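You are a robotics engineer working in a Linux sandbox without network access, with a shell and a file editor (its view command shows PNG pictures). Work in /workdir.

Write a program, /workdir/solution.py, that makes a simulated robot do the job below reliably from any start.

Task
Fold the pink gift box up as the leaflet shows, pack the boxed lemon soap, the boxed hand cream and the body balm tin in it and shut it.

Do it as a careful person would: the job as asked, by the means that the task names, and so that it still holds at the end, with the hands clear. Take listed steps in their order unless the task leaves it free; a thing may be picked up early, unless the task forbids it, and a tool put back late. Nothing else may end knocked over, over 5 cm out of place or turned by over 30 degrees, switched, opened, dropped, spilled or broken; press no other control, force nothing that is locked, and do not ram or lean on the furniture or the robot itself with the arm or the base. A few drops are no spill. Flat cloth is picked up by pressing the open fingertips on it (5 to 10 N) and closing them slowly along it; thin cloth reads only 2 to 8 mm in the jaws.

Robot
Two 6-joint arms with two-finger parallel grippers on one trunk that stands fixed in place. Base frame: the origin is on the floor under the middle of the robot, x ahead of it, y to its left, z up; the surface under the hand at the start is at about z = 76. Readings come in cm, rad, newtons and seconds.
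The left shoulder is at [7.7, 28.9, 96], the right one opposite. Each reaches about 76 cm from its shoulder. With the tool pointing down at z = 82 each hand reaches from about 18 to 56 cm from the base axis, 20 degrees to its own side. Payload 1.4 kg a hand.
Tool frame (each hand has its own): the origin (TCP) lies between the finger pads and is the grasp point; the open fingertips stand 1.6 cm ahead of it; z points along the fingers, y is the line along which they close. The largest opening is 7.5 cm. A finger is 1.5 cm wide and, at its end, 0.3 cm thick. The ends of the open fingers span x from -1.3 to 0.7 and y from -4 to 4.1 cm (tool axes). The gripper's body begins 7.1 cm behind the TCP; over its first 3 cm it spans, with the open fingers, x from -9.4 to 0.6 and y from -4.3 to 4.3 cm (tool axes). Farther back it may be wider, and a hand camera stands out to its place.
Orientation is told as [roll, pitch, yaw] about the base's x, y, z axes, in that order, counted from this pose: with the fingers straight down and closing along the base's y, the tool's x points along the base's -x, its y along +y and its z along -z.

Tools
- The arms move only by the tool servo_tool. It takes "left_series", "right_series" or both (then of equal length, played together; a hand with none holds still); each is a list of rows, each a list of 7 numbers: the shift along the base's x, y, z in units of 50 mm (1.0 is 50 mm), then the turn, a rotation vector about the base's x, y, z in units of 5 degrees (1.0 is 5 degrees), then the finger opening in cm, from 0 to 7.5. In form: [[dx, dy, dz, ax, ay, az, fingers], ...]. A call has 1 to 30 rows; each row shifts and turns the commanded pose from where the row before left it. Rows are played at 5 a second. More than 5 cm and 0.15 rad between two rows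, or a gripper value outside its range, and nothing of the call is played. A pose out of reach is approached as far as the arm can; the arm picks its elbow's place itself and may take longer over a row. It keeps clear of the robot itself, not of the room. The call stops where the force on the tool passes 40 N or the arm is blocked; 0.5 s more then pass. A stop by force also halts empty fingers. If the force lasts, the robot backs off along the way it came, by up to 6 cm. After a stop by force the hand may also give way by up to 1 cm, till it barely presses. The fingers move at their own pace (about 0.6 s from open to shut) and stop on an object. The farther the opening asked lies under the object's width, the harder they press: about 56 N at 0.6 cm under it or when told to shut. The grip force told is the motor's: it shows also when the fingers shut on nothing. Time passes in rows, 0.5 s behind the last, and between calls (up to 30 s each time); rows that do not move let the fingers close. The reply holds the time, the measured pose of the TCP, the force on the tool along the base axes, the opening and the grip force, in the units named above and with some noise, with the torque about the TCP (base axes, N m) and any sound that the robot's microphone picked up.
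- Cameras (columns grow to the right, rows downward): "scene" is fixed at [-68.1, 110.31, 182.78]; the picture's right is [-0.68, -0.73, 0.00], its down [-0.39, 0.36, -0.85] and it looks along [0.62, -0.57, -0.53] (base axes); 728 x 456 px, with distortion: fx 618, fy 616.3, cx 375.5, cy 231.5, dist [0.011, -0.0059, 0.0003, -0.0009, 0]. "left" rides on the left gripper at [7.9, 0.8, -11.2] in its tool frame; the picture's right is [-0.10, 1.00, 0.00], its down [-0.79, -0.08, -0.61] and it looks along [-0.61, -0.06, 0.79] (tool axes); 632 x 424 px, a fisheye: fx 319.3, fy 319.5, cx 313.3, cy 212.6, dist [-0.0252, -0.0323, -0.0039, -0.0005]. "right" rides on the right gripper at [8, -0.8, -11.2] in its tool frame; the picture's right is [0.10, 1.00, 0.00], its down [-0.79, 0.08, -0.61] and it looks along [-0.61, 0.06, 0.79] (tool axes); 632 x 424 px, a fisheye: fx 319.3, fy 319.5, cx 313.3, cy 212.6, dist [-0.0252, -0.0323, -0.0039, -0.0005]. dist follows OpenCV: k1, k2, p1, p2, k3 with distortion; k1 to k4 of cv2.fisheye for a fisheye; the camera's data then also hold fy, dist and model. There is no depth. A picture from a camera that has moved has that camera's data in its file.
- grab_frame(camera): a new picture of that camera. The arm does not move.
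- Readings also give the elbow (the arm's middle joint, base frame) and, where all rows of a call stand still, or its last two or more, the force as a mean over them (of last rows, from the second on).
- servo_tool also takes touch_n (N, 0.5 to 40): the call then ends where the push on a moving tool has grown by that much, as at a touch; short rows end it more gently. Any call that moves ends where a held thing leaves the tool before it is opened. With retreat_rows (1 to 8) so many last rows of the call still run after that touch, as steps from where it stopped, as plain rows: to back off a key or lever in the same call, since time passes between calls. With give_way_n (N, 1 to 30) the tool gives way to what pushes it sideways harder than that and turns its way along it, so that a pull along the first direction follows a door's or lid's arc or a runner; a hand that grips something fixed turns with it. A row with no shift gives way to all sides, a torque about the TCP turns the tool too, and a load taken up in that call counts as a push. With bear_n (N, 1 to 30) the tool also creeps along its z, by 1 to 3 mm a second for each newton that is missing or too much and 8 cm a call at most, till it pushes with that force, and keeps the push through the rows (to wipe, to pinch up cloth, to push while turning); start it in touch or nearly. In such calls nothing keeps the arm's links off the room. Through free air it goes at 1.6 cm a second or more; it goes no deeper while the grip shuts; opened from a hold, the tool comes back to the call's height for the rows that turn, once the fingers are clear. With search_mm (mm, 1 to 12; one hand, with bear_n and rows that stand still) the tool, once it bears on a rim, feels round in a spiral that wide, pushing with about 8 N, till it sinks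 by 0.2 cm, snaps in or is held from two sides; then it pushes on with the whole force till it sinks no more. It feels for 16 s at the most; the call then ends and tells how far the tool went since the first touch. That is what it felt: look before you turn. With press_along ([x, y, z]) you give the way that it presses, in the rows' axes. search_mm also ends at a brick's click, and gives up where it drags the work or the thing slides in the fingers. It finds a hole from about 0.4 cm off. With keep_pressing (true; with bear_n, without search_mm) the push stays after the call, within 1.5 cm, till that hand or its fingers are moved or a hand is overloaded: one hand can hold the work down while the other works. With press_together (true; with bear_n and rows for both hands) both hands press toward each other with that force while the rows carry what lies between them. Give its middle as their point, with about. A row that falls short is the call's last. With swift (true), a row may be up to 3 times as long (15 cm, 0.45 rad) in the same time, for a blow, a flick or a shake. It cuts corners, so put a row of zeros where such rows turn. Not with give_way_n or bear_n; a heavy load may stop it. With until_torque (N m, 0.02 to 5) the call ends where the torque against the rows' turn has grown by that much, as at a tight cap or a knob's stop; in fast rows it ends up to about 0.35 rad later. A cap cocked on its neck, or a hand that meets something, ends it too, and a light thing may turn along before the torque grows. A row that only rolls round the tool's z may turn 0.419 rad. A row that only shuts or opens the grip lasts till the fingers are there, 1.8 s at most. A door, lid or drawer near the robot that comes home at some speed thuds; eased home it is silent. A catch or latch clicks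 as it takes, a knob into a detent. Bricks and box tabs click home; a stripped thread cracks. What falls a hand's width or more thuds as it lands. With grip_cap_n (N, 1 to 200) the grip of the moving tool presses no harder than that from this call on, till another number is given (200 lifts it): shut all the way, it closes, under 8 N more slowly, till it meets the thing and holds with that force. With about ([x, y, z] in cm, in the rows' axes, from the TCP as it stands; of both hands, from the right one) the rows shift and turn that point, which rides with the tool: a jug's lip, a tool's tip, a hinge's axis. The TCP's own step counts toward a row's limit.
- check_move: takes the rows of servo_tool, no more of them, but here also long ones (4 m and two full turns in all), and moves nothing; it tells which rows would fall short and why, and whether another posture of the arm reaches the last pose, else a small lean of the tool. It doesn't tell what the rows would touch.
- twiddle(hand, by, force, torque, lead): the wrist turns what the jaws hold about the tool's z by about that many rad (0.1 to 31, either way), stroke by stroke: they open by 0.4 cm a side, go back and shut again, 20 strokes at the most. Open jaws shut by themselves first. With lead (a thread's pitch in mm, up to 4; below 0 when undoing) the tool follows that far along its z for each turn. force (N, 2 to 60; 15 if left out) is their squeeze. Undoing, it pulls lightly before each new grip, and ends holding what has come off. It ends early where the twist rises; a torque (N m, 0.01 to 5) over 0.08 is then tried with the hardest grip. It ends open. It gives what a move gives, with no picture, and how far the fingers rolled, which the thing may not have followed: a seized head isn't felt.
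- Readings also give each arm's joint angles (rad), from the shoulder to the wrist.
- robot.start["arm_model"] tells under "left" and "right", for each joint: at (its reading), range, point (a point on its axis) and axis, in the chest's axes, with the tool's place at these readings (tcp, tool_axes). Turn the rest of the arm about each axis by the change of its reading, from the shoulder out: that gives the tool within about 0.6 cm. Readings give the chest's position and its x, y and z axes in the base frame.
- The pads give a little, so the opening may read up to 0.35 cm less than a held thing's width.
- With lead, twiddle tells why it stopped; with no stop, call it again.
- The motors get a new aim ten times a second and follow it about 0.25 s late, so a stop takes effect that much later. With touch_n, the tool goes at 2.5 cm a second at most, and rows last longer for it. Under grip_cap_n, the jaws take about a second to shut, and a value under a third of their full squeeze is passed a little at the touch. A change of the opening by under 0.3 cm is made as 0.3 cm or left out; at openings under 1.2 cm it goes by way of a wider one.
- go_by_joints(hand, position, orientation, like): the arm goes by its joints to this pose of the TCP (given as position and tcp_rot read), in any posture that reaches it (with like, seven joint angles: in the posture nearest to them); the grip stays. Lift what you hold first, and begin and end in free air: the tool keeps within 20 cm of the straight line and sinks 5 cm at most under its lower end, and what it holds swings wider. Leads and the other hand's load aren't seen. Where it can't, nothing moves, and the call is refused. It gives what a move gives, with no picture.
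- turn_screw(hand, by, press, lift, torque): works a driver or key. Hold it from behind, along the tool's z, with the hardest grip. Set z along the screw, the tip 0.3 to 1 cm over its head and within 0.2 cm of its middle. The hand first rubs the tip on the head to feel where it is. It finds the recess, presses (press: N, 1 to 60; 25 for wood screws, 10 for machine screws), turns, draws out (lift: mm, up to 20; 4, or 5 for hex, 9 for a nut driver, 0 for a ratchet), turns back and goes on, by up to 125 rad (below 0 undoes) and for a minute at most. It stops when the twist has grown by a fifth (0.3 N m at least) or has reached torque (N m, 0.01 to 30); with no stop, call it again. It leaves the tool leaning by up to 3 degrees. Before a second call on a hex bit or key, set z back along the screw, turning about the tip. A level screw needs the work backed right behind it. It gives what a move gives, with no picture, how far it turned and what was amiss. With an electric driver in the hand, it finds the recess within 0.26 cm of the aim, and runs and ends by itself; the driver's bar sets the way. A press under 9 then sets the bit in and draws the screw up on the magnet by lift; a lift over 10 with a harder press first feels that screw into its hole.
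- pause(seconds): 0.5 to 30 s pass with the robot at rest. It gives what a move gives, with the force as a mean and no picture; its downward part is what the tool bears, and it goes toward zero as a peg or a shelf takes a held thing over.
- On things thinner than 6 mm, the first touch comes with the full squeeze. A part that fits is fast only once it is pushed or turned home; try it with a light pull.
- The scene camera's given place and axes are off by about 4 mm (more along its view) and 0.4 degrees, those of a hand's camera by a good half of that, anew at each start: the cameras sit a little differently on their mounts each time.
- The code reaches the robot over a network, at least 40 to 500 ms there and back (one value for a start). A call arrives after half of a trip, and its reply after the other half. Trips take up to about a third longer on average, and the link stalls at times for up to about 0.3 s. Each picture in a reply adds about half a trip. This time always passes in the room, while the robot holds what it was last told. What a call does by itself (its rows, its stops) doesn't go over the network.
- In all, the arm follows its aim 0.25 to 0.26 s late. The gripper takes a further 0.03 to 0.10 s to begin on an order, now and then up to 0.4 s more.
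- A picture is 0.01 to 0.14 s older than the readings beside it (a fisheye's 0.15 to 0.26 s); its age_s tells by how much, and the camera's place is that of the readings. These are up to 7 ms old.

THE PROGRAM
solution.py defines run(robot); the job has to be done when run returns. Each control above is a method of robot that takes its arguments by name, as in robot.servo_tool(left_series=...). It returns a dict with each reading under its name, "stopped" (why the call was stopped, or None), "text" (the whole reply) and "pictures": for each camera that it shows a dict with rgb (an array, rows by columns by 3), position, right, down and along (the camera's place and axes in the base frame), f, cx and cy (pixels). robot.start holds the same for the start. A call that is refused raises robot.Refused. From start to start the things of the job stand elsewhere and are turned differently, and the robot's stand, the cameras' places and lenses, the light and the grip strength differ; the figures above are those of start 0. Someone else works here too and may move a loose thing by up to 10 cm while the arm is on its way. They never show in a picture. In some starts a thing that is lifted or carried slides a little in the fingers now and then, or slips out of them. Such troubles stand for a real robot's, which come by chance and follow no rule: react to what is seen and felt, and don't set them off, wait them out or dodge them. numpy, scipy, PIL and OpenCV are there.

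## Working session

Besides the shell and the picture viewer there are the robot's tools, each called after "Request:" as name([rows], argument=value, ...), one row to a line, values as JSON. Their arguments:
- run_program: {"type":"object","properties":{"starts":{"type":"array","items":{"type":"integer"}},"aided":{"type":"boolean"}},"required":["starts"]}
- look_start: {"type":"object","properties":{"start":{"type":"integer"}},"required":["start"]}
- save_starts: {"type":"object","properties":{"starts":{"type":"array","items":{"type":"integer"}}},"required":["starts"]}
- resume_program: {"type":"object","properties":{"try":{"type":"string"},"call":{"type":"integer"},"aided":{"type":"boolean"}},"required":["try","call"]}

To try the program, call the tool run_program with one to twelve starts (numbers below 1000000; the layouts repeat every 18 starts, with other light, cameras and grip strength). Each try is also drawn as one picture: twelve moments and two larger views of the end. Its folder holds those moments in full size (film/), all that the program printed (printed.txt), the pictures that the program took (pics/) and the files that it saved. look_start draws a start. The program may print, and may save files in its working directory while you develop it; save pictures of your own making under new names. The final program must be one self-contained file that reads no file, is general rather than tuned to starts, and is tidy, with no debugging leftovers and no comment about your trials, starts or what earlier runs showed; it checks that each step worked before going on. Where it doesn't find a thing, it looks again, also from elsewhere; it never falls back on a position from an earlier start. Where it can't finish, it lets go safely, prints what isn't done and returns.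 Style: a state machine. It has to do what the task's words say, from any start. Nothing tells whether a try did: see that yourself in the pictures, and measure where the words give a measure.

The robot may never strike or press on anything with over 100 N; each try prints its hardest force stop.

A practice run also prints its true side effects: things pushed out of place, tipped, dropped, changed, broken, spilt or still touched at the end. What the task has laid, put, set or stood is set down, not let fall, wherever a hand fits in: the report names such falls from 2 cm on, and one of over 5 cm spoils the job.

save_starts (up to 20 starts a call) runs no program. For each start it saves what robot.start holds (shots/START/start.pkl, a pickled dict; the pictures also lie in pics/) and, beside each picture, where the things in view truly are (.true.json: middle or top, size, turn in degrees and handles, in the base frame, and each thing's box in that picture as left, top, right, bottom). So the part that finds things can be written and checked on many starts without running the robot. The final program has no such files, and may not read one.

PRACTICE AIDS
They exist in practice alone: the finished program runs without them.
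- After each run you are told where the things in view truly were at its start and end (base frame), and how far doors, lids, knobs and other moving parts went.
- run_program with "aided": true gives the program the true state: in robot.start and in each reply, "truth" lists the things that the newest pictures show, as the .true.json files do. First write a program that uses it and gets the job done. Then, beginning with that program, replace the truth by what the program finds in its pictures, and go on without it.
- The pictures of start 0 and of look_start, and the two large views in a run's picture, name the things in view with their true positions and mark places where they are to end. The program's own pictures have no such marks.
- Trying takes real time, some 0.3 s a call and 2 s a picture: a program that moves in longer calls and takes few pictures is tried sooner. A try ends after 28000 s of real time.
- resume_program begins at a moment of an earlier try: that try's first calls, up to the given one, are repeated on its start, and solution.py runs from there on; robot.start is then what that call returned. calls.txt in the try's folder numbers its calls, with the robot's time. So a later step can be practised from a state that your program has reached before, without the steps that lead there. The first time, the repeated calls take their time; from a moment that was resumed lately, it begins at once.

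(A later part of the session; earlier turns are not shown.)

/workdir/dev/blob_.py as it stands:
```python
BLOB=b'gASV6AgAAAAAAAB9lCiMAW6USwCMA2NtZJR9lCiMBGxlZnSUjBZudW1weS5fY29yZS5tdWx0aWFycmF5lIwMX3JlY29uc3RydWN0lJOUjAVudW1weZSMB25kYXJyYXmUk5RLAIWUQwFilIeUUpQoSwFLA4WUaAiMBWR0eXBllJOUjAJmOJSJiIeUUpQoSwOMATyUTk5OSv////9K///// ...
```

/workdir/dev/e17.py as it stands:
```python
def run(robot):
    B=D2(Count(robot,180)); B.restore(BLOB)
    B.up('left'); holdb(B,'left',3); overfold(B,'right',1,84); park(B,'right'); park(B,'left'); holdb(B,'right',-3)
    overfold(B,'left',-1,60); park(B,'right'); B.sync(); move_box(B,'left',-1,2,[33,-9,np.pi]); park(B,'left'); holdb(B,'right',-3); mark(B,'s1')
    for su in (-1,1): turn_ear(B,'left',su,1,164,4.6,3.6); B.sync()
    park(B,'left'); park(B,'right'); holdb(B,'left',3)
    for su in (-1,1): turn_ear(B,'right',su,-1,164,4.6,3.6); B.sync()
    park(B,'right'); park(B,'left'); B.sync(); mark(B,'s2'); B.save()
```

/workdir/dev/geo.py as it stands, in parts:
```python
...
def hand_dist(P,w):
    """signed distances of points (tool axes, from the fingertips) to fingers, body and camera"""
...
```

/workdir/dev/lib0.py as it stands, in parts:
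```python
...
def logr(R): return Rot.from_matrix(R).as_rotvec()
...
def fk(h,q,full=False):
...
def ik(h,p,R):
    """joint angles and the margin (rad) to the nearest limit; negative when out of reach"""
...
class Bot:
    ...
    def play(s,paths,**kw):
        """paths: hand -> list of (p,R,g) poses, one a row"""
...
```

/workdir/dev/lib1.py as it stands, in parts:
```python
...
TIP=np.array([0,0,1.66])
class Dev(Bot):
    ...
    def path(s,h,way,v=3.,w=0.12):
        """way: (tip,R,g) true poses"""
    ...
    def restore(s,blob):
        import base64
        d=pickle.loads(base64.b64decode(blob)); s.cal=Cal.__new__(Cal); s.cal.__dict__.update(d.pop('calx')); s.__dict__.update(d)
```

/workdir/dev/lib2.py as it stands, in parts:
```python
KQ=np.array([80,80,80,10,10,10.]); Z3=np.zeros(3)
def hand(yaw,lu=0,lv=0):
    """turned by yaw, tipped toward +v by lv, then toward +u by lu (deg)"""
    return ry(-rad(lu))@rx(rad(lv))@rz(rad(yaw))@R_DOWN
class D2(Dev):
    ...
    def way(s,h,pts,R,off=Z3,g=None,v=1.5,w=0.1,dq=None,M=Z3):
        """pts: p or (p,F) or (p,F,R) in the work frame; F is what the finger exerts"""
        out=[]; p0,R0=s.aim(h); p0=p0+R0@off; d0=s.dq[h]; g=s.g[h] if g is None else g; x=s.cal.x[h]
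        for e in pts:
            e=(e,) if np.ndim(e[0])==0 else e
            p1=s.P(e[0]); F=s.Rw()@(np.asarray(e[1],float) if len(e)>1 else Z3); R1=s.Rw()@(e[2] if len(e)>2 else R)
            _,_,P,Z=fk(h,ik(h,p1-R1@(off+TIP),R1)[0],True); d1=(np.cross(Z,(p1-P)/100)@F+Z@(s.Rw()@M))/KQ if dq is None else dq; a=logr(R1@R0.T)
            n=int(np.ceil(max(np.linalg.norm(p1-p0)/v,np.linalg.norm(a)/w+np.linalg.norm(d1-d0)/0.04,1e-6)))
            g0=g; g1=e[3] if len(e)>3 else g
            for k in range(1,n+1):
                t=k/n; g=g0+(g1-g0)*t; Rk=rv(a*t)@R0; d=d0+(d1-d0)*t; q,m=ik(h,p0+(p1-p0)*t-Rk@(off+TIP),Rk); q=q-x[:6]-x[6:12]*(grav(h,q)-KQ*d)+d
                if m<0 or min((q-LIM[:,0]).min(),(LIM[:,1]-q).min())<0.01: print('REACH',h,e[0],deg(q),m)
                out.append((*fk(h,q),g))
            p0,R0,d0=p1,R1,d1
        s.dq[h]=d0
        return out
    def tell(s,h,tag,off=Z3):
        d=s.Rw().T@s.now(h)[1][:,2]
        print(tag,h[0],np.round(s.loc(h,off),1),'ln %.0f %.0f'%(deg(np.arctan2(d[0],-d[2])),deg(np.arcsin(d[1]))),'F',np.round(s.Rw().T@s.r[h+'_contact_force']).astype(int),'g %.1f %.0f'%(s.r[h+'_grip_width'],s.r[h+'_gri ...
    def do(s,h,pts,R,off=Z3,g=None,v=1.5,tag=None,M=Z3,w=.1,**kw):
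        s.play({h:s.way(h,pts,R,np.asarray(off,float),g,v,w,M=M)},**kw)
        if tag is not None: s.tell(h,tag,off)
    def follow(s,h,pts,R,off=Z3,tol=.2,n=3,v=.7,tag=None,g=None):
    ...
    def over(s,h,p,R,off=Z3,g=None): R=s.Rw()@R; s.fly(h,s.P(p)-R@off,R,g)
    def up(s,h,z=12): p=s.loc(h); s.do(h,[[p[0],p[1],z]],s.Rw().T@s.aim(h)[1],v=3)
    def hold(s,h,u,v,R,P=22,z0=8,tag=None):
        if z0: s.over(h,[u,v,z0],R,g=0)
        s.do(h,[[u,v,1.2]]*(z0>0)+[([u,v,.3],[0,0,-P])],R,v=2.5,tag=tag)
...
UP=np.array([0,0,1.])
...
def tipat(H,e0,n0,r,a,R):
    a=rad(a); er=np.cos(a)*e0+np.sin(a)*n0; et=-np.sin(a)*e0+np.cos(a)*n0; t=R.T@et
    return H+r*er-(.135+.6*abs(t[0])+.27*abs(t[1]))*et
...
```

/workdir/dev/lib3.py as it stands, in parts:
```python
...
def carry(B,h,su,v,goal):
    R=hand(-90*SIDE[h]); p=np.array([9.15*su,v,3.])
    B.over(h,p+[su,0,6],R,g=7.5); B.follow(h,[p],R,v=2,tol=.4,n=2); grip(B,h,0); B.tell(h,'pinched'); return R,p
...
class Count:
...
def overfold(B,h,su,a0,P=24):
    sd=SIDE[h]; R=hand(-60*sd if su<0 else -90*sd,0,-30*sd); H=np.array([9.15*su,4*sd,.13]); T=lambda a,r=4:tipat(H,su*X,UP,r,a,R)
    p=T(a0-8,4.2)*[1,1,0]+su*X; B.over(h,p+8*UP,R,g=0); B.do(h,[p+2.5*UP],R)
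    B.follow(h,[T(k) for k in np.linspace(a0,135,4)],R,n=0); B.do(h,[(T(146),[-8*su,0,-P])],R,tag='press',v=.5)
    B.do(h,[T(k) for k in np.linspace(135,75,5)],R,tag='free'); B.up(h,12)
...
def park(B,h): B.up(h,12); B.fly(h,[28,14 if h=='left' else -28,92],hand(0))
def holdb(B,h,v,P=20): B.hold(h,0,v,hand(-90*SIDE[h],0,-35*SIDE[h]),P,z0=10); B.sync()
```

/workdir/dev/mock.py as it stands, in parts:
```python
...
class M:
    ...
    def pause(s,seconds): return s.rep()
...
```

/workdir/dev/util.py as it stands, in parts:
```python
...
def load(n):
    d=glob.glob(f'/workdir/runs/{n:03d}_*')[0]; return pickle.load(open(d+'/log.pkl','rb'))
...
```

```bash
cd /workdir/dev; cat > /tmp/c.py <<'EOF'
import sys; sys.path.insert(0,'/workdir/dev')
from util import *
exec(open('/workdir/dev/lib2.py').read())
def gap(h,p,R,F):
    q,m=ik(h,p-R@TIP,R); _,_,P,Z=fk(h,q,True); d=np.cross(Z,(p-P)/100)@F/KQ; p2,R2=fk(h,q+d); return np.round(p2+R2@TIP-p,1),round(np.linalg.norm(logr(R2@R.T)),2),round(m,2)
for p in ([44,-10,78.5],[39,-10,78.5]):
  for a in ((90,0,30),(90,0,15),(90,-15,15),(45,0,20),(0,0,20)):
    for F in ([-8,0,-24],[-5,0,-20]): print(p,a,F,gap('right',np.array(p),hand(*a),np.array(F)))
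T=pickle.load(open('/workdir/runs/033_start5/trace.pkl','rb'))
for t in T[-4:]: print(t[0],deg(t[1]-t[2]),t[4],fk(t[0],t[3])[0])
EOF
python3 /tmp/c.py
```

```text
[44, -10, 78.5] (90, 0, 30) [-8, 0, -24] (array([-13.4,  -5.6,  -5.8]), np.float64(0.54), np.float64(0.91))
[44, -10, 78.5] (90, 0, 30) [-5, 0, -20] (array([-9.7, -4.4, -5.5]), np.float64(0.4), np.float64(0.91))
[44, -10, 78.5] (90, 0, 15) [-8, 0, -24] (array([-12. ,  -4.2,  -5.4]), np.float64(0.47), np.float64(0.79))
[44, -10, 78.5] (90, 0, 15) [-5, 0, -20] (array([-8.6, -3.2, -5. ]), np.float64(0.34), np.float64(0.79))
[44, -10, 78.5] (90, -15, 15) [-8, 0, -24] (array([-7. , -2.4, -5.9]), np.float64(0.29), np.float64(0.35))
[44, -10, 78.5] (90, -15, 15) [-5, 0, -20] (array([-4.5, -1.8, -5.3]), np.float64(0.19), np.float64(0.35))
[44, -10, 78.5] (45, 0, 20) [-8, 0, -24] (array([-10.2,  -4.3,  -5.6]), np.float64(0.42), np.float64(0.78))
[44, -10, 78.5] (45, 0, 20) [-5, 0, -20] (array([-7.1, -3.4, -5.2]), np.float64(0.3), np.float64(0.78))
[44, -10, 78.5] (0, 0, 20) [-8, 0, -24] (array([-9.4, -4.8, -6.2]), np.float64(0.4), np.float64(0.78))
[44, -10, 78.5] (0, 0, 20) [-5, 0, -20] (array([-6.5, -3.9, -5.7]), np.float64(0.29), np.float64(0.78))
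[39, -10, 78.5] (90, 0, 30) [-8, 0, -24] (array([-13. ,  -6.1,  -4.7]), np.float64(0.53), np.float64(0.96))
[39, -10, 78.5] (90, 0, 30) [-5, 0, -20] (array([-9.4, -4.8, -4.6]), np.float64(0.39), np.float64(0.96))
[39, -10, 78.5] (90, 0, 15) [-8, 0, -24] (array([-11.5,  -4.6,  -4.3]), np.float64(0.45), np.float64(0.91))
[39, -10, 78.5] (90, 0, 15) [-5, 0, -20] (array([-8.2, -3.5, -4.1]), np.float64(0.32), np.float64(0.91))
[39, -10, 78.5] (90, -15, 15) [-8, 0, -24] (array([-6.9, -2.8, -4.7]), np.float64(0.28), np.float64(0.53))
[39, -10, 78.5] (90, -15, 15) [-5, 0, -20] (array([-4.4, -2. , -4.3]), np.float64(0.18), np.float64(0.53))
[39, -10, 78.5] (45, 0, 20) [-8, 0, -24] (array([-10. ,  -4.8,  -4.5]), np.float64(0.4), np.float64(0.92))
[39, -10, 78.5] (45, 0, 20) [-5, 0, -20] (array([-6.9, -3.7, -4.2]), np.float64(0.29), np.float64(0.92))
[39, -10, 78.5] (0, 0, 20) [-8, 0, -24] (array([-9.2, -5.2, -5. ]), np.float64(0.39), np.float64(0.92))
[39, -10, 78.5] (0, 0, 20) [-5, 0, -20] (array([-6.3, -4.1, -4.7]), np.float64(0.29), np.float64(0.92))
right [ 0.35 -0.96  0.63  0.61 -0.22  0.57] [3.4, 0.3, -0.8] [ 46.47 -11.66  81.46]
right [ 0.44 -0.68  0.65  1.63 -0.87  0.41] [1.0, -0.4, -1.8] [ 45.82 -11.5   81.59]
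right [ 0.62 -0.22  0.96  2.23 -1.48  0.75] [4.3, -0.5, -0.3] [ 44.82 -11.4   81.25]
right [ 1.35  8.14  7.32 18.7   2.04  2.63] [1.8, -0.1, 1.8] [ 44.25 -11.17  80.23]
```

```bash
cd /workdir/dev; python3 - <<'EOF'
s=open('lib3.py').read()
s=s.replace("R=hand(-60*sd if su<0 else -90*sd,0,-30*sd);","R=hand(-90*sd,15,-20*sd) if su<0 else hand(-20*sd,0,-15*sd);").replace("[-8*su,0,-P]","[-5*su,2*-sd,-P]").replace("P=24):\n    sd","P=22):\n    sd")
s=s.replace("def holdb(B,h,v,P=20): B.hold(h,0,v,","def holdb(B,h,v,P=20,u=0): B.hold(h,u,v,")
open('lib3.py','w').write(s)
s=open('lib2.py').read()
s=s.replace("                out.append((*fk(h,q),g))\n            p0,R0,d0=p1,R1,d1","                out.append((*fk(h,q),g))\n            a,b=fk(h,q),fk(h,q-d); gp=np.linalg.norm(a[0]-b[0]),np.linalg.norm(logr(a[1]@b[1].T))\n            if gp[0]>9 or gp[1]>.3: print('REACH gap',h,e[0],np.round(gp,2))\n            p0,R0,d0=p1,R1,d1")
open('lib2.py','w').write(s)
s=open('e17.py').read()
s=s.replace("holdb(B,'left',3); overfold","holdb(B,'left',4,u=-2); overfold").replace("holdb(B,'right',-3)\n    overfold","holdb(B,'right',-4,u=2)\n    overfold")
open('e17.py','w').write(s)
EOF
./mk.sh lib0.py lib1.py lib2.py lib3.py blob_.py e17.py && python3 mock.py
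```

```text
built
REACH gap left [-2, 4, 0.3] [10.15  0.32]
REACH gap left [0, 3, 0.3] [11.26  0.35]
mock ok 85 calls
```

```bash
cd /workdir/dev; sed -i "s/holdb(B,'left',4,u=-2)/holdb(B,'left',4,16,u=-2)/; s/holdb(B,'left',3)/holdb(B,'left',3,15)/" e17.py; ./mk.sh lib0.py lib1.py lib2.py lib3.py blob_.py e17.py && python3 mock.py
```

```text
built
mock ok 85 calls
```

Request:
resume_program(try="022_start5", call=180, aided=true)

```text
start 5: the program ran to its end; ended at 483 s after 48 calls; force stops 0; side effects: gb box is still touched; gb box right front ear is still touched; picture: runs/034_start5/film.png
truly, at the start (base frame, cm): pink gift box middle [35.7, -5.3, 76.1], turned -178.0 degrees; boxed lemon soap middle [58.9, 0.0, 78.3], turned -98.0 degrees; pink gift box inside top [35.7, -5.4, 76.3], turned -178.0 degrees; boxed hand cream middle [56.5, -13.8, 78.3], turned -98.0 degrees; body balm tin middle [54.4, -26.2, 78.2], turned -100.0 degrees; pink gift box right front ear middle [23.5, 5.5, 76.1], turned to -0.0 degrees (shut 90.0, open 0.0); pink gift box back wall middle [36.2, -16.5, 76.1], turned to -0.0 degrees (shut 90.0, open 0.0); pink gift box lid middle [36.6, -27.2, 76.1], turned to 0.0 degrees (shut 90.0, open 0.0); pink gift box front wall middle [35.2, 6.0, 76.1], turned to -0.0 degrees (shut 90.0, open 0.0); pink gift box wall top middle [35.1, 8.8, 76.1], turned to -0.0 degrees (shut 90.0, open 0.0); pink gift box right side middle [24.0, -5.8, 76.1], turned to 0.0 degrees (shut 90.0, open 0.0); pink gift box right lid wing middle [26.0, -28.0, 76.1], turned to 0.0 degrees (shut 90.0, open 0.0); pink gift box right back ear middle [24.5, -16.9, 76.1], turned to 0.0 degrees (shut 90.0, open 0.0); pink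 gift box inner wall middle [35.0, 11.7, 76.1], turned to -0.0 degrees (shut 90.0, open 0.0); pink gift box left lid wing middle [47.3, -27.0, 76.1], turned to 0.0 degrees (shut 90.0, open 0.0); pink gift box left back ear middle [47.9, -15.9, 76.1], turned to 0.0 degrees (shut 90.0, open 0.0)
truly, at the end (base frame, cm): pink gift box middle [34.5, -8.9, 76.2], turned 174.0 degrees; boxed lemon soap middle [58.9, 0.0, 78.3], turned -98.0 degrees; pink gift box inside top [34.5, -9.1, 76.4], turned 174.0 degrees; boxed hand cream middle [56.5, -13.8, 78.3], turned -98.0 degrees; body balm tin middle [54.4, -26.2, 78.2], turned -100.0 degrees; pink gift box right front ear middle [28.7, -0.9, 79.0], turned to 108.8 degrees (shut 90.0, open 0.0); pink gift box back wall middle [33.4, -20.1, 76.1], turned to 0.6 degrees (shut 90.0, open 0.0); pink gift box front wall middle [35.6, 2.3, 76.3], turned to 0.3 degrees (shut 90.0, open 0.0); pink gift box right side middle [25.2, -8.0, 78.8], turned to 86.0 degrees (shut 90.0, open 0.0); pink gift box wall top middle [35.8, 5.2, 76.3], turned to 0.0 degrees (shut 90.0, open 0.0); pink gift box left side middle [43.8, -9.8, 78.8], turned to 84.1 degrees (shut 90.0, open 0.0); pink gift box right back ear middle [23.8, -19.1, 78.6], turned to -5.8 degrees (shut 90.0, open 0.0); pink gift box left back ear middle [42.9, -21.0, 78.6], turned to -2.3 degrees (shut 90.0, open 0.0); pink gift box inner wall middle [36.1, 8.0, 76.4], turned to 0.0 degrees (shut 90.0, open 0.0); pink gift box left front ear middle [45.0, 1.4, 78.8], turned to -2.4 degrees (shut 90.0, open 0.0); pink gift box lid middle [32.4, -30.7, 76.2], turned to -0.2 degrees (shut 90.0, open 0.0)
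truly, parts that move: pink gift box right front ear turns from 90 (shut) to 0 (open) degrees: -0 at the start, -13.2 to 108.8 on the way, 108.8 at the end; pink gift box back wall turns from 90 (shut) to 0 (open) degrees: -0 at the start, -0.1 to 0.6 on the way, 0.6 at the end; pink gift box lid turns from 90 (shut) to 0 (open) degrees: 0 at the start, -0.3 to 0.1 on the way, -0.2 at the end; pink gift box front wall turns from 90 (shut) to 0 (open) degrees: -0 at the start, -0 to 0.3 on the way, 0.3 at the end; pink gift box wall top turns from 90 (shut) to 0 (open) degrees: -0 at the start, -0 to -0 on the way, 0 at the end; pink gift box right side turns from 90 (shut) to 0 (open) degrees: 0 at the start, 0 to 142.1 on the way, 86 at the end; pink gift box right lid wing turns from 90 (shut) to 0 (open) degrees: 0 at the start, 0 to 0.2 on the way, 0.2 at the end; pink gift box right back ear turns from 90 (shut) to 0 (open) degrees: 0 at the start, -13.1 to 0 on the way, -5.8 at the end
press r [ 9.5 -3.7  0.9] ln 8 15 F [10 -1  9] g 0.0 43 Fbe=-3 Ffe=-3 Fs=135 Ns=60 |38.1,-5.8,174,t0
free r [10.9 -4.   4.1] ln 0 15 F [-3 -1  0] g 0.0 43 Fbe=-2 Ffe=-3 Fs=85 Ns=60 |37.8,-6.0,173,t0
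press l [-6.8  3.9  2.6] ln 13 -20 F [-6  2 21] g 0.0 44 Fbe=-2 Fs=84 Nbe=-13 Nfe=-13 Ns=142 |37.5,-5.7,173,t0
free l [-10.4   4.2   3.5] ln 14 -19 F [ 1 -2 -1] g 0.0 44 Fbe=-2 Fs=84 Nbe=-6 Nfe=-6 Ns=77 |37.5,-5.7,173,t0
pinched l [-9.   2.1  2.9] ln 0 0 F [-1  0  2] g 0.2 57 Fs=84 Nbe=-6 Nfe=-6 Ns=90 |37.2,-5.8,173,t0
moved3 l [-9.1  2.1  3.1] ln -0 0 F [0 1 0] g 0.2 57 Ffe=-2 Fs=84 Nbe=-6 Nfe=-6 Ns=90 |33.6,-9.0,180,t0
MARK s1 222
shut l [-6.7 12.6  3.5] ln 1 -0 F [-1  2 -2] g 0.2 57 Fbe=-2 Ffe=-2 Fs=84 Nbe=-6 Nfe=29 Ns=88 |33.6,-9.0,180,t0
TEXT left hand out of reach, approached as far as the arm can: row 11 (row 11: the arm would meet the other arm; short by 0.4 cm and 0.07 rad)
STOP None
```

```bash
cd /workdir/dev; cat >> geo.py <<'EOF'
def _skin(w):
    G=np.mgrid[-10:11.5:.7,-6.3:6.4:.7,-22:.5:.7].reshape(3,-1).T; D=np.array(hand_dist(G,w)); k=np.abs(D.min(0))<.3; return G[k],D.argmin(0)[k]
SKIN={}
def hands_gap(a,b):
    """a, b: (tip, R, opening)"""
    w=round(a[2]); P,part=SKIN.get(w) or SKIN.setdefault(w,_skin(w)); D=np.array(hand_dist((P@a[1].T+a[0]-b[0])@b[1],b[2])); j,i=np.unravel_index(D.argmin(),D.shape)
    return round(float(D.min()),1),'fbc'[part[i]]+'fbc'[j]
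EOF
cat > /tmp/c.py <<'EOF'
import sys; sys.path.insert(0,'/workdir/dev')
from util import *
exec(open('/workdir/dev/lib2.py').read()); exec(open('/workdir/dev/geo.py').read())
for n in (25,30,34):
  T=pickle.load(open(glob.glob(f'/workdir/runs/{n:03d}*/trace.pkl')[0],'rb')); last={}; o=[]
  for t in T:
    last[t[0]]=t
    if len(last)==2:
        P=lambda h,k:(lambda p,R:(p+R@TIP,R,0))(*fk(h,last[h][k]))
        o.append((hands_gap(P('left',3),P('right',3)),hands_gap(P('left',1),P('right',1))))
  print(n,sorted(o)[:3],o[-1])
EOF
python3 /tmp/c.py
```

```text
25 [((1.6, 'bf'), (5.3, 'cb')), ((1.7, 'bc'), (6.6, 'bc')), ((2.6, 'bc'), (5.4, 'bc'))] ((10.4, 'bb'), (17.0, 'bb'))
30 [((0.5, 'bf'), (4.1, 'bb')), ((0.6, 'bf'), (4.3, 'bb')), ((0.6, 'bf'), (4.3, 'bb'))] ((0.6, 'bf'), (4.3, 'bb'))
34 [((-0.9, 'bb'), (-0.5, 'fb')), ((3.1, 'bf'), (6.4, 'bb')), ((3.8, 'bb'), (4.4, 'bb'))] ((-0.9, 'bb'), (-0.5, 'fb'))
```

```bash
cd /workdir; cut -c1-100 runs/022_start5/printed.txt; cut -c1-110 runs/021_start5/printed.txt | grep -E "^(f\+|free)"; cut -c1-120 runs/023_start5/printed.txt | head -40
```

```text
to 130 7 r [ 6.2 -3.7  3.6] ln -2 31 F [ 1 -2  1] g 0.0 44 Fs=133 Ns=60 |38.4,-5.9,175,t0
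free r [12.3 -4.   2.9] ln 1 30 F [-5 -1  0] g 0.0 44 Fs=68 Ns=60 |38.4,-5.9,175,t0
later Fs=68 Ns=60 |38.4,-5.9,175,t0
to 130 7 r [ 7.2 -3.8  3.8] ln 0 30 F [2 0 0] g 0.0 44 Fs=120 Ns=60 |38.4,-5.9,175,t0
dwell r [ 7.  -3.8  3.8] ln 0 30 F [ 2 -1  2] g 0.0 44 Fs=121 Ns=60 |38.3,-5.9,175,t0
free r [12.3 -4.   2.9] ln 0 30 F [-3 -1  1] g 0.0 44 Fs=68 Ns=60 |38.3,-5.9,175,t0
later Fs=68 Ns=60 |38.3,-5.9,175,t0
to 150 7 r [ 6.6 -3.7  3.1] ln 1 31 F [5 2 4] g 0.0 43 Fbe=-2 Ffe=-2 Fs=135 Ns=60 |38.3,-5.9,175,t0
free r [12.3 -4.   2.9] ln 1 30 F [-4 -1  1] g 0.0 44 Fbe=-1 Ffe=-1 Fs=76 Ns=60 |38.3,-5.9,175,t0
later Fbe=-1 Ffe=-1 Fs=76 Ns=60 |38.3,-5.9,175,t0
to 170 7 r [ 7.  -3.3  2.6] ln 3 32 F [ 6 -1 12] g 0.0 44 Fbe=-11 Ffe=-11 Fs=140 Ns=60 |38.3,-5.9,17
free r [12.4 -3.9  2.9] ln 1 30 F [-3  0  0] g 0.0 44 Fs=82 Ns=60 |38.3,-5.9,175,t0
later Fs=82 Ns=60 |38.3,-5.9,175,t0
to 178 7 r [ 7.3 -3.1  2.1] ln 4 32 F [ 6 -2 15] g 0.0 44 Fbe=-11 Ffe=-11 Fs=140 Ns=60 |38.3,-5.9,17
dwell r [ 7.3 -3.1  2. ] ln 4 32 F [ 6 -2 16] g 0.0 44 Fbe=-15 Ffe=-15 Fs=142 Ns=60 |38.3,-5.9,175,t
free r [12.4 -3.9  2.9] ln 1 30 F [-3 -1 -1] g 0.0 44 Fbe=-2 Ffe=-3 Fs=84 Ns=60 |38.2,-5.9,174,t0
later Fbe=-2 Ffe=-3 Fs=84 Ns=60 |38.2,-5.9,174,t0
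f+ r [ 9.6 -4.2  4.1] ln -11 30 F [ 7 -1  1] g 7.5 2 Fs=80 |35.8,-5.1,-179,t0
f+ r [ 9.1 -4.1  3.6] ln -11 30 F [ 6 -1  2] g 7.5 1 Fs=86 |35.8,-5.1,-179,t0
f+ r [ 8.4 -4.1  3.5] ln -10 30 F [ 7 -1  2] g 7.5 2 Fs=99 |35.8,-5.1,-179,t0
free r [11.4 -4.   3.7] ln -9 30 F [-2  0  1] g 7.5 0 Fs=59 |35.8,-5.1,-179,t0
f+ l [-11.5   4.8   3.5] ln 7 -29 F [-9  1  2] g 7.5 0 Fs=48 Ns=49 |38.7,-5.7,176,t0
f+ l [-7.   4.4  4. ] ln 15 -30 F [-6  2  0] g 7.5 1 Fs=48 Ns=109 |38.7,-5.7,176,t0
f+ l [-6.6  4.2  3.9] ln 14 -29 F [-5  3  1] g 7.5 0 Fs=48 Ns=115 |38.7,-5.7,176,t0
f+ l [-7.2  3.6  4. ] ln 13 -31 F [-4  4  2] g 7.5 0 Fs=48 Ns=109 |38.7,-5.7,176,t0
f+ l [-7.7  3.3  3.9] ln 11 -31 F [-2  1  2] g 7.5 0 Fs=48 Ns=100 |38.8,-5.7,176,t0
f+ l [-8.3  3.3  3.7] ln 10 -31 F [-2  0  2] g 7.5 0 Fs=48 Ns=91 |38.8,-5.7,176,t0
free l [-11.    4.2   3.3] ln 9 -30 F [ 1 -1  0] g 7.5 0 Fs=48 Ns=60 |38.8,-5.7,176,t0
to4 l [-7.2  4.1  3.4] ln -1 -30 F [-6  2  2] g 0.0 44 Fbe=-2 Ffe=-3 Fs=84 Ns=125 |38.1,-5.7,175,t0
press l [-6.2  4.1  2.9] ln 0 -30 F [-8 -1  5] g 0.0 44 Fbe=-2 Ffe=-3 Fs=84 Nbe=-8 Nfe=-8 Ns=139 |38.1,-5.7,174,t0
free l [-11.4   4.1   3.2] ln -1 -30 F [1 0 0] g 0.0 44 Fbe=-2 Fs=84 Ns=79 |38.2,-5.7,174,t0
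 to 100 5 l [-3.2  6.8  4.5] ln 5 -23 F [ 0 -1  3] g 0.0 44 Fbe=-2 Ffe=-2 Fs=84 Nbe=-1 Nfe=1 Ns=124 iw=1 |39.8,-6.2,166,
free l [-7.1  8.9  5. ] ln -2 -26 F [ 0 -3  6] g 0.0 44 Fbe=-2 Fs=84 Nbe=-1 Nfe=3 Ns=71 iw=1 |39.8,-6.2,166,t0
 to 130 3 l [-6.2  6.3  3.6] ln -0 -20 F [-2  1  1] g 0.0 44 Fbe=-2 Fs=84 Nbe=-1 Nfe=3 Ns=65 iw=1 |39.8,-6.2,166,t0
free l [-6.5 11.4  3.2] ln 0 -20 F [ 1 -1  0] g 0.0 44 Fbe=-2 Fs=84 Nbe=-1 Ns=63 iw=1 |39.8,-6.2,166,t0
 to 150 4 l [-6.9  5.3  3.3] ln 0 -20 F [0 0 1] g 0.0 44 Fbe=-2 Fs=84 Nbe=-1 Nfe=3 Ns=63 iw=1 |39.8,-6.2,166,t0
free l [-6.5 11.3  3.1] ln 1 -20 F [ 2 -2  0] g 0.0 43 Fbe=-2 Fs=84 Nbe=-1 Ns=63 iw=1 |39.8,-6.2,166,t0
 to 170 5 l [-8.1  4.7  3. ] ln -0 -20 F [2 0 0] g 0.0 44 Fbe=-2 Fs=84 Nbe=-1 Nfe=3 Ns=53 iw=1 |39.8,-6.2,166,t0
free l [-6.6 11.5  3. ] ln -0 -20 F [2 0 0] g 0.0 44 Fbe=-2 Fs=84 Nbe=-1 Nfe=1 Ns=59 iw=1 |39.8,-6.2,166,t0
 to 140 6 l [6.6 5.5 3.9] ln 20 -20 F [3 1 0] g 0.0 44 Fbe=-2 Ffe=132 Fs=72 Nbe=-1 Ns=59 iw=1 |39.8,-6.2,166,t0
free l [ 7.3 11.5  3.8] ln 21 -20 F [ 1  0 -1] g 0.0 44 Fbe=-2 Ffe=71 Fs=73 Nbe=-1 Nfe=2 Ns=59 iw=1 |39.8,-6.2,166,t0
 to 160 4 l [7.6 4.7 3.5] ln 20 -20 F [-2  1  1] g 0.0 44 Fbe=-2 Ffe=150 Fs=71 Nbe=-1 Ns=59 iw=1 |39.8,-6.2,166,t0
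free l [ 7.3 11.5  3.8] ln 21 -20 F [-2  1 -1] g 0.0 44 Fbe=-2 Ffe=81 Fs=71 Nbe=-1 Nfe=2 Ns=59 iw=1 |39.8,-6.2,166,t0
```

```bash
cd /workdir/dev; cat > e18.py <<'EOF'
def run(robot):
    B=D2(Count(robot,222)); B.restore(BLOB); h='left'; su=-1; sd=1
    holdb(B,'right',-5,u=2)
    R=hand(-90,15,-20); H=np.array([-9.15,4,.13]); T=lambda a,r=4:tipat(H,su*X,UP,r,a,R)
    p=T(62,4.2)*[1,1,0]+su*X; B.over(h,p+8*UP,R,g=0); B.do(h,[p+3.5*UP],R,tag='start')
    def rel(a0): B.do(h,[T(k) for k in np.linspace(a0,70,6)],R,v=.15,tag='slow')
    B.follow(h,[T(80),T(100)],R,n=1,tag='to100'); rel(95)
    for dw in (0,15,0):
        B.follow(h,[T(k) for k in (100,120,135)],R,n=0); B.do(h,[(T(143),[6,-2,-20])],R,tag='press',v=.5)
        if dw: B.r=B.robot.pause(seconds=dw); B.tell(h,'dwell')
        B.do(h,[(T(138),[4,-1,-5])],R); rel(130)
    B.follow(h,[T(80),T(100)],R,n=1); B.do(h,[T(65)],R,v=3,tag='fast')
    B.follow(h,[T(80),T(100)],R,n=1); rel(95)
    B.up(h); R,p=carry(B,h,-1,2,None); B.play({h:[(*B.cmd[h],g) for g in (.6,.6,1.,1.,1.4,1.4,1.8,1.8,2.2,2.2,2.6,3)]}); B.tell(h,'slow open')
EOF
python3 blob.py 34 s1; ./mk.sh lib0.py lib1.py lib2.py lib3.py blob_.py e18.py && python3 mock.py
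```

```text
built
mock ok 39 calls
```

Request:
resume_program(try="034_start5", call=222, aided=true)

```text
start 5: the program ran to its end; ended at 479 s after 4 calls; force stops 0; side effects: gb box is still touched; picture: runs/035_start5/film.png
truly, at the start (base frame, cm): pink gift box middle [35.7, -5.3, 76.1], turned -178.0 degrees; boxed lemon soap middle [58.9, 0.0, 78.3], turned -98.0 degrees; pink gift box inside top [35.7, -5.4, 76.3], turned -178.0 degrees; boxed hand cream middle [56.5, -13.8, 78.3], turned -98.0 degrees; body balm tin middle [54.4, -26.2, 78.2], turned -100.0 degrees; pink gift box right front ear middle [23.5, 5.5, 76.1], turned to -0.0 degrees (shut 90.0, open 0.0); pink gift box back wall middle [36.2, -16.5, 76.1], turned to -0.0 degrees (shut 90.0, open 0.0); pink gift box lid middle [36.6, -27.2, 76.1], turned to 0.0 degrees (shut 90.0, open 0.0); pink gift box front wall middle [35.2, 6.0, 76.1], turned to -0.0 degrees (shut 90.0, open 0.0); pink gift box wall top middle [35.1, 8.8, 76.1], turned to -0.0 degrees (shut 90.0, open 0.0); pink gift box right side middle [24.0, -5.8, 76.1], turned to 0.0 degrees (shut 90.0, open 0.0); pink gift box right lid wing middle [26.0, -28.0, 76.1], turned to 0.0 degrees (shut 90.0, open 0.0); pink gift box right back ear middle [24.5, -16.9, 76.1], turned to 0.0 degrees (shut 90.0, open 0.0); pink gift box inner wall middle [35.0, 11.7, 76.1], turned to -0.0 degrees (shut 90.0, open 0.0); pink gift box left lid wing middle [47.3, -27.0, 76.1], turned to 0.0 degrees (shut 90.0, open 0.0); pink gift box left back ear middle [47.9, -15.9, 76.1], turned to 0.0 degrees (shut 90.0, open 0.0)
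truly, at the end (base frame, cm): pink gift box middle [33.2, -9.3, 76.1], turned 180.0 degrees; boxed lemon soap middle [58.9, 0.0, 78.3], turned -98.0 degrees; pink gift box inside top [33.2, -9.5, 76.3], turned 180.0 degrees; boxed hand cream middle [56.5, -13.8, 78.3], turned -98.0 degrees; body balm tin middle [54.4, -26.2, 78.2], turned -100.0 degrees; pink gift box back wall middle [33.2, -20.5, 76.1], turned to 0.1 degrees (shut 90.0, open 0.0); pink gift box right side middle [23.4, -9.3, 78.6], turned to 74.6 degrees (shut 90.0, open 0.0); pink gift box right front ear middle [23.1, 1.9, 78.5], turned to -5.7 degrees (shut 90.0, open 0.0); pink gift box left back ear middle [42.8, -20.5, 78.7], turned to -2.3 degrees (shut 90.0, open 0.0); pink gift box left side middle [42.7, -9.3, 78.7], turned to 84.0 degrees (shut 90.0, open 0.0); pink gift box right back ear middle [23.1, -20.5, 78.5], turned to -5.8 degrees (shut 90.0, open 0.0); pink gift box front wall middle [33.3, 1.9, 76.2], turned to 0.1 degrees (shut 90.0, open 0.0); pink gift box lid middle [33.2, -31.2, 76.2], turned to -0.1 degrees (shut 90.0, open 0.0); pink gift box wall top middle [33.3, 4.8, 76.2], turned to 0.0 degrees (shut 90.0, open 0.0); pink gift box inner wall middle [33.3, 7.7, 76.2], turned to 0.0 degrees (shut 90.0, open 0.0); pink gift box left front ear middle [42.8, 1.9, 78.7], turned to -2.4 degrees (shut 90.0, open 0.0)
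truly, parts that move: pink gift box right front ear turns from 90 (shut) to 0 (open) degrees: -0 at the start, -13.2 to 0.3 on the way, -5.7 at the end; pink gift box back wall turns from 90 (shut) to 0 (open) degrees: -0 at the start, -0.1 to 0.2 on the way, 0.1 at the end; pink gift box lid turns from 90 (shut) to 0 (open) degrees: 0 at the start, -0.2 to 0.1 on the way, -0.1 at the end; pink gift box front wall turns from 90 (shut) to 0 (open) degrees: -0 at the start, -0 to 0.3 on the way, 0.1 at the end; pink gift box wall top turns from 90 (shut) to 0 (open) degrees: -0 at the start, -0 to -0 on the way, 0 at the end; pink gift box right side turns from 90 (shut) to 0 (open) degrees: 0 at the start, 0 to 142.1 on the way, 74.6 at the end; pink gift box right lid wing turns from 90 (shut) to 0 (open) degrees: 0 at the start, 0 to 0.2 on the way, 0.2 at the end; pink gift box right back ear turns from 90 (shut) to 0 (open) degrees: 0 at the start, -13.1 to 0 on the way, -5.8 at the end
TEXT left hand out of reach, approached as far as the arm can: row 3 (row 3: the arm would meet the robot's body; short by 0.9 cm and 0.0 rad)
STOP None
```

```bash
cd /workdir; ls dev runs | head -120
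```

```text
dev:
blob.py
blob_.py
e1.py
e10.py
e11.py
e12.py
e13.py
e14.py
e15.py
e16.py
e17.py
e18.py
e2.py
e3.py
e4.py
e5.py
e6.py
e7.py
e8.py
e9.py
fing.py
fit0.py
fit1.py
fit2.py
fit3.py
geo.py
kin.py
kq.py
lib0.py
lib1.py
lib2.py
lib3.py
mk.sh
mock.py
t1.py
t2.py
top.py
util.py

runs:
002_start4
003_start5
004_start5
005_start5
006_start5
007_start5
008_start5
009_start5
010_start5
011_start5
012_start5
013_start5
014_start5
015_start5
016_start5
017_start5
018_start5
019_start5
020_start5
021_start5
022_start5
023_start5
024_start5
025_start5
026_start5
027_start5
028_start5
029_start5
030_start5
031_start5
032_start5
033_start5
034_start5
035_start5
```

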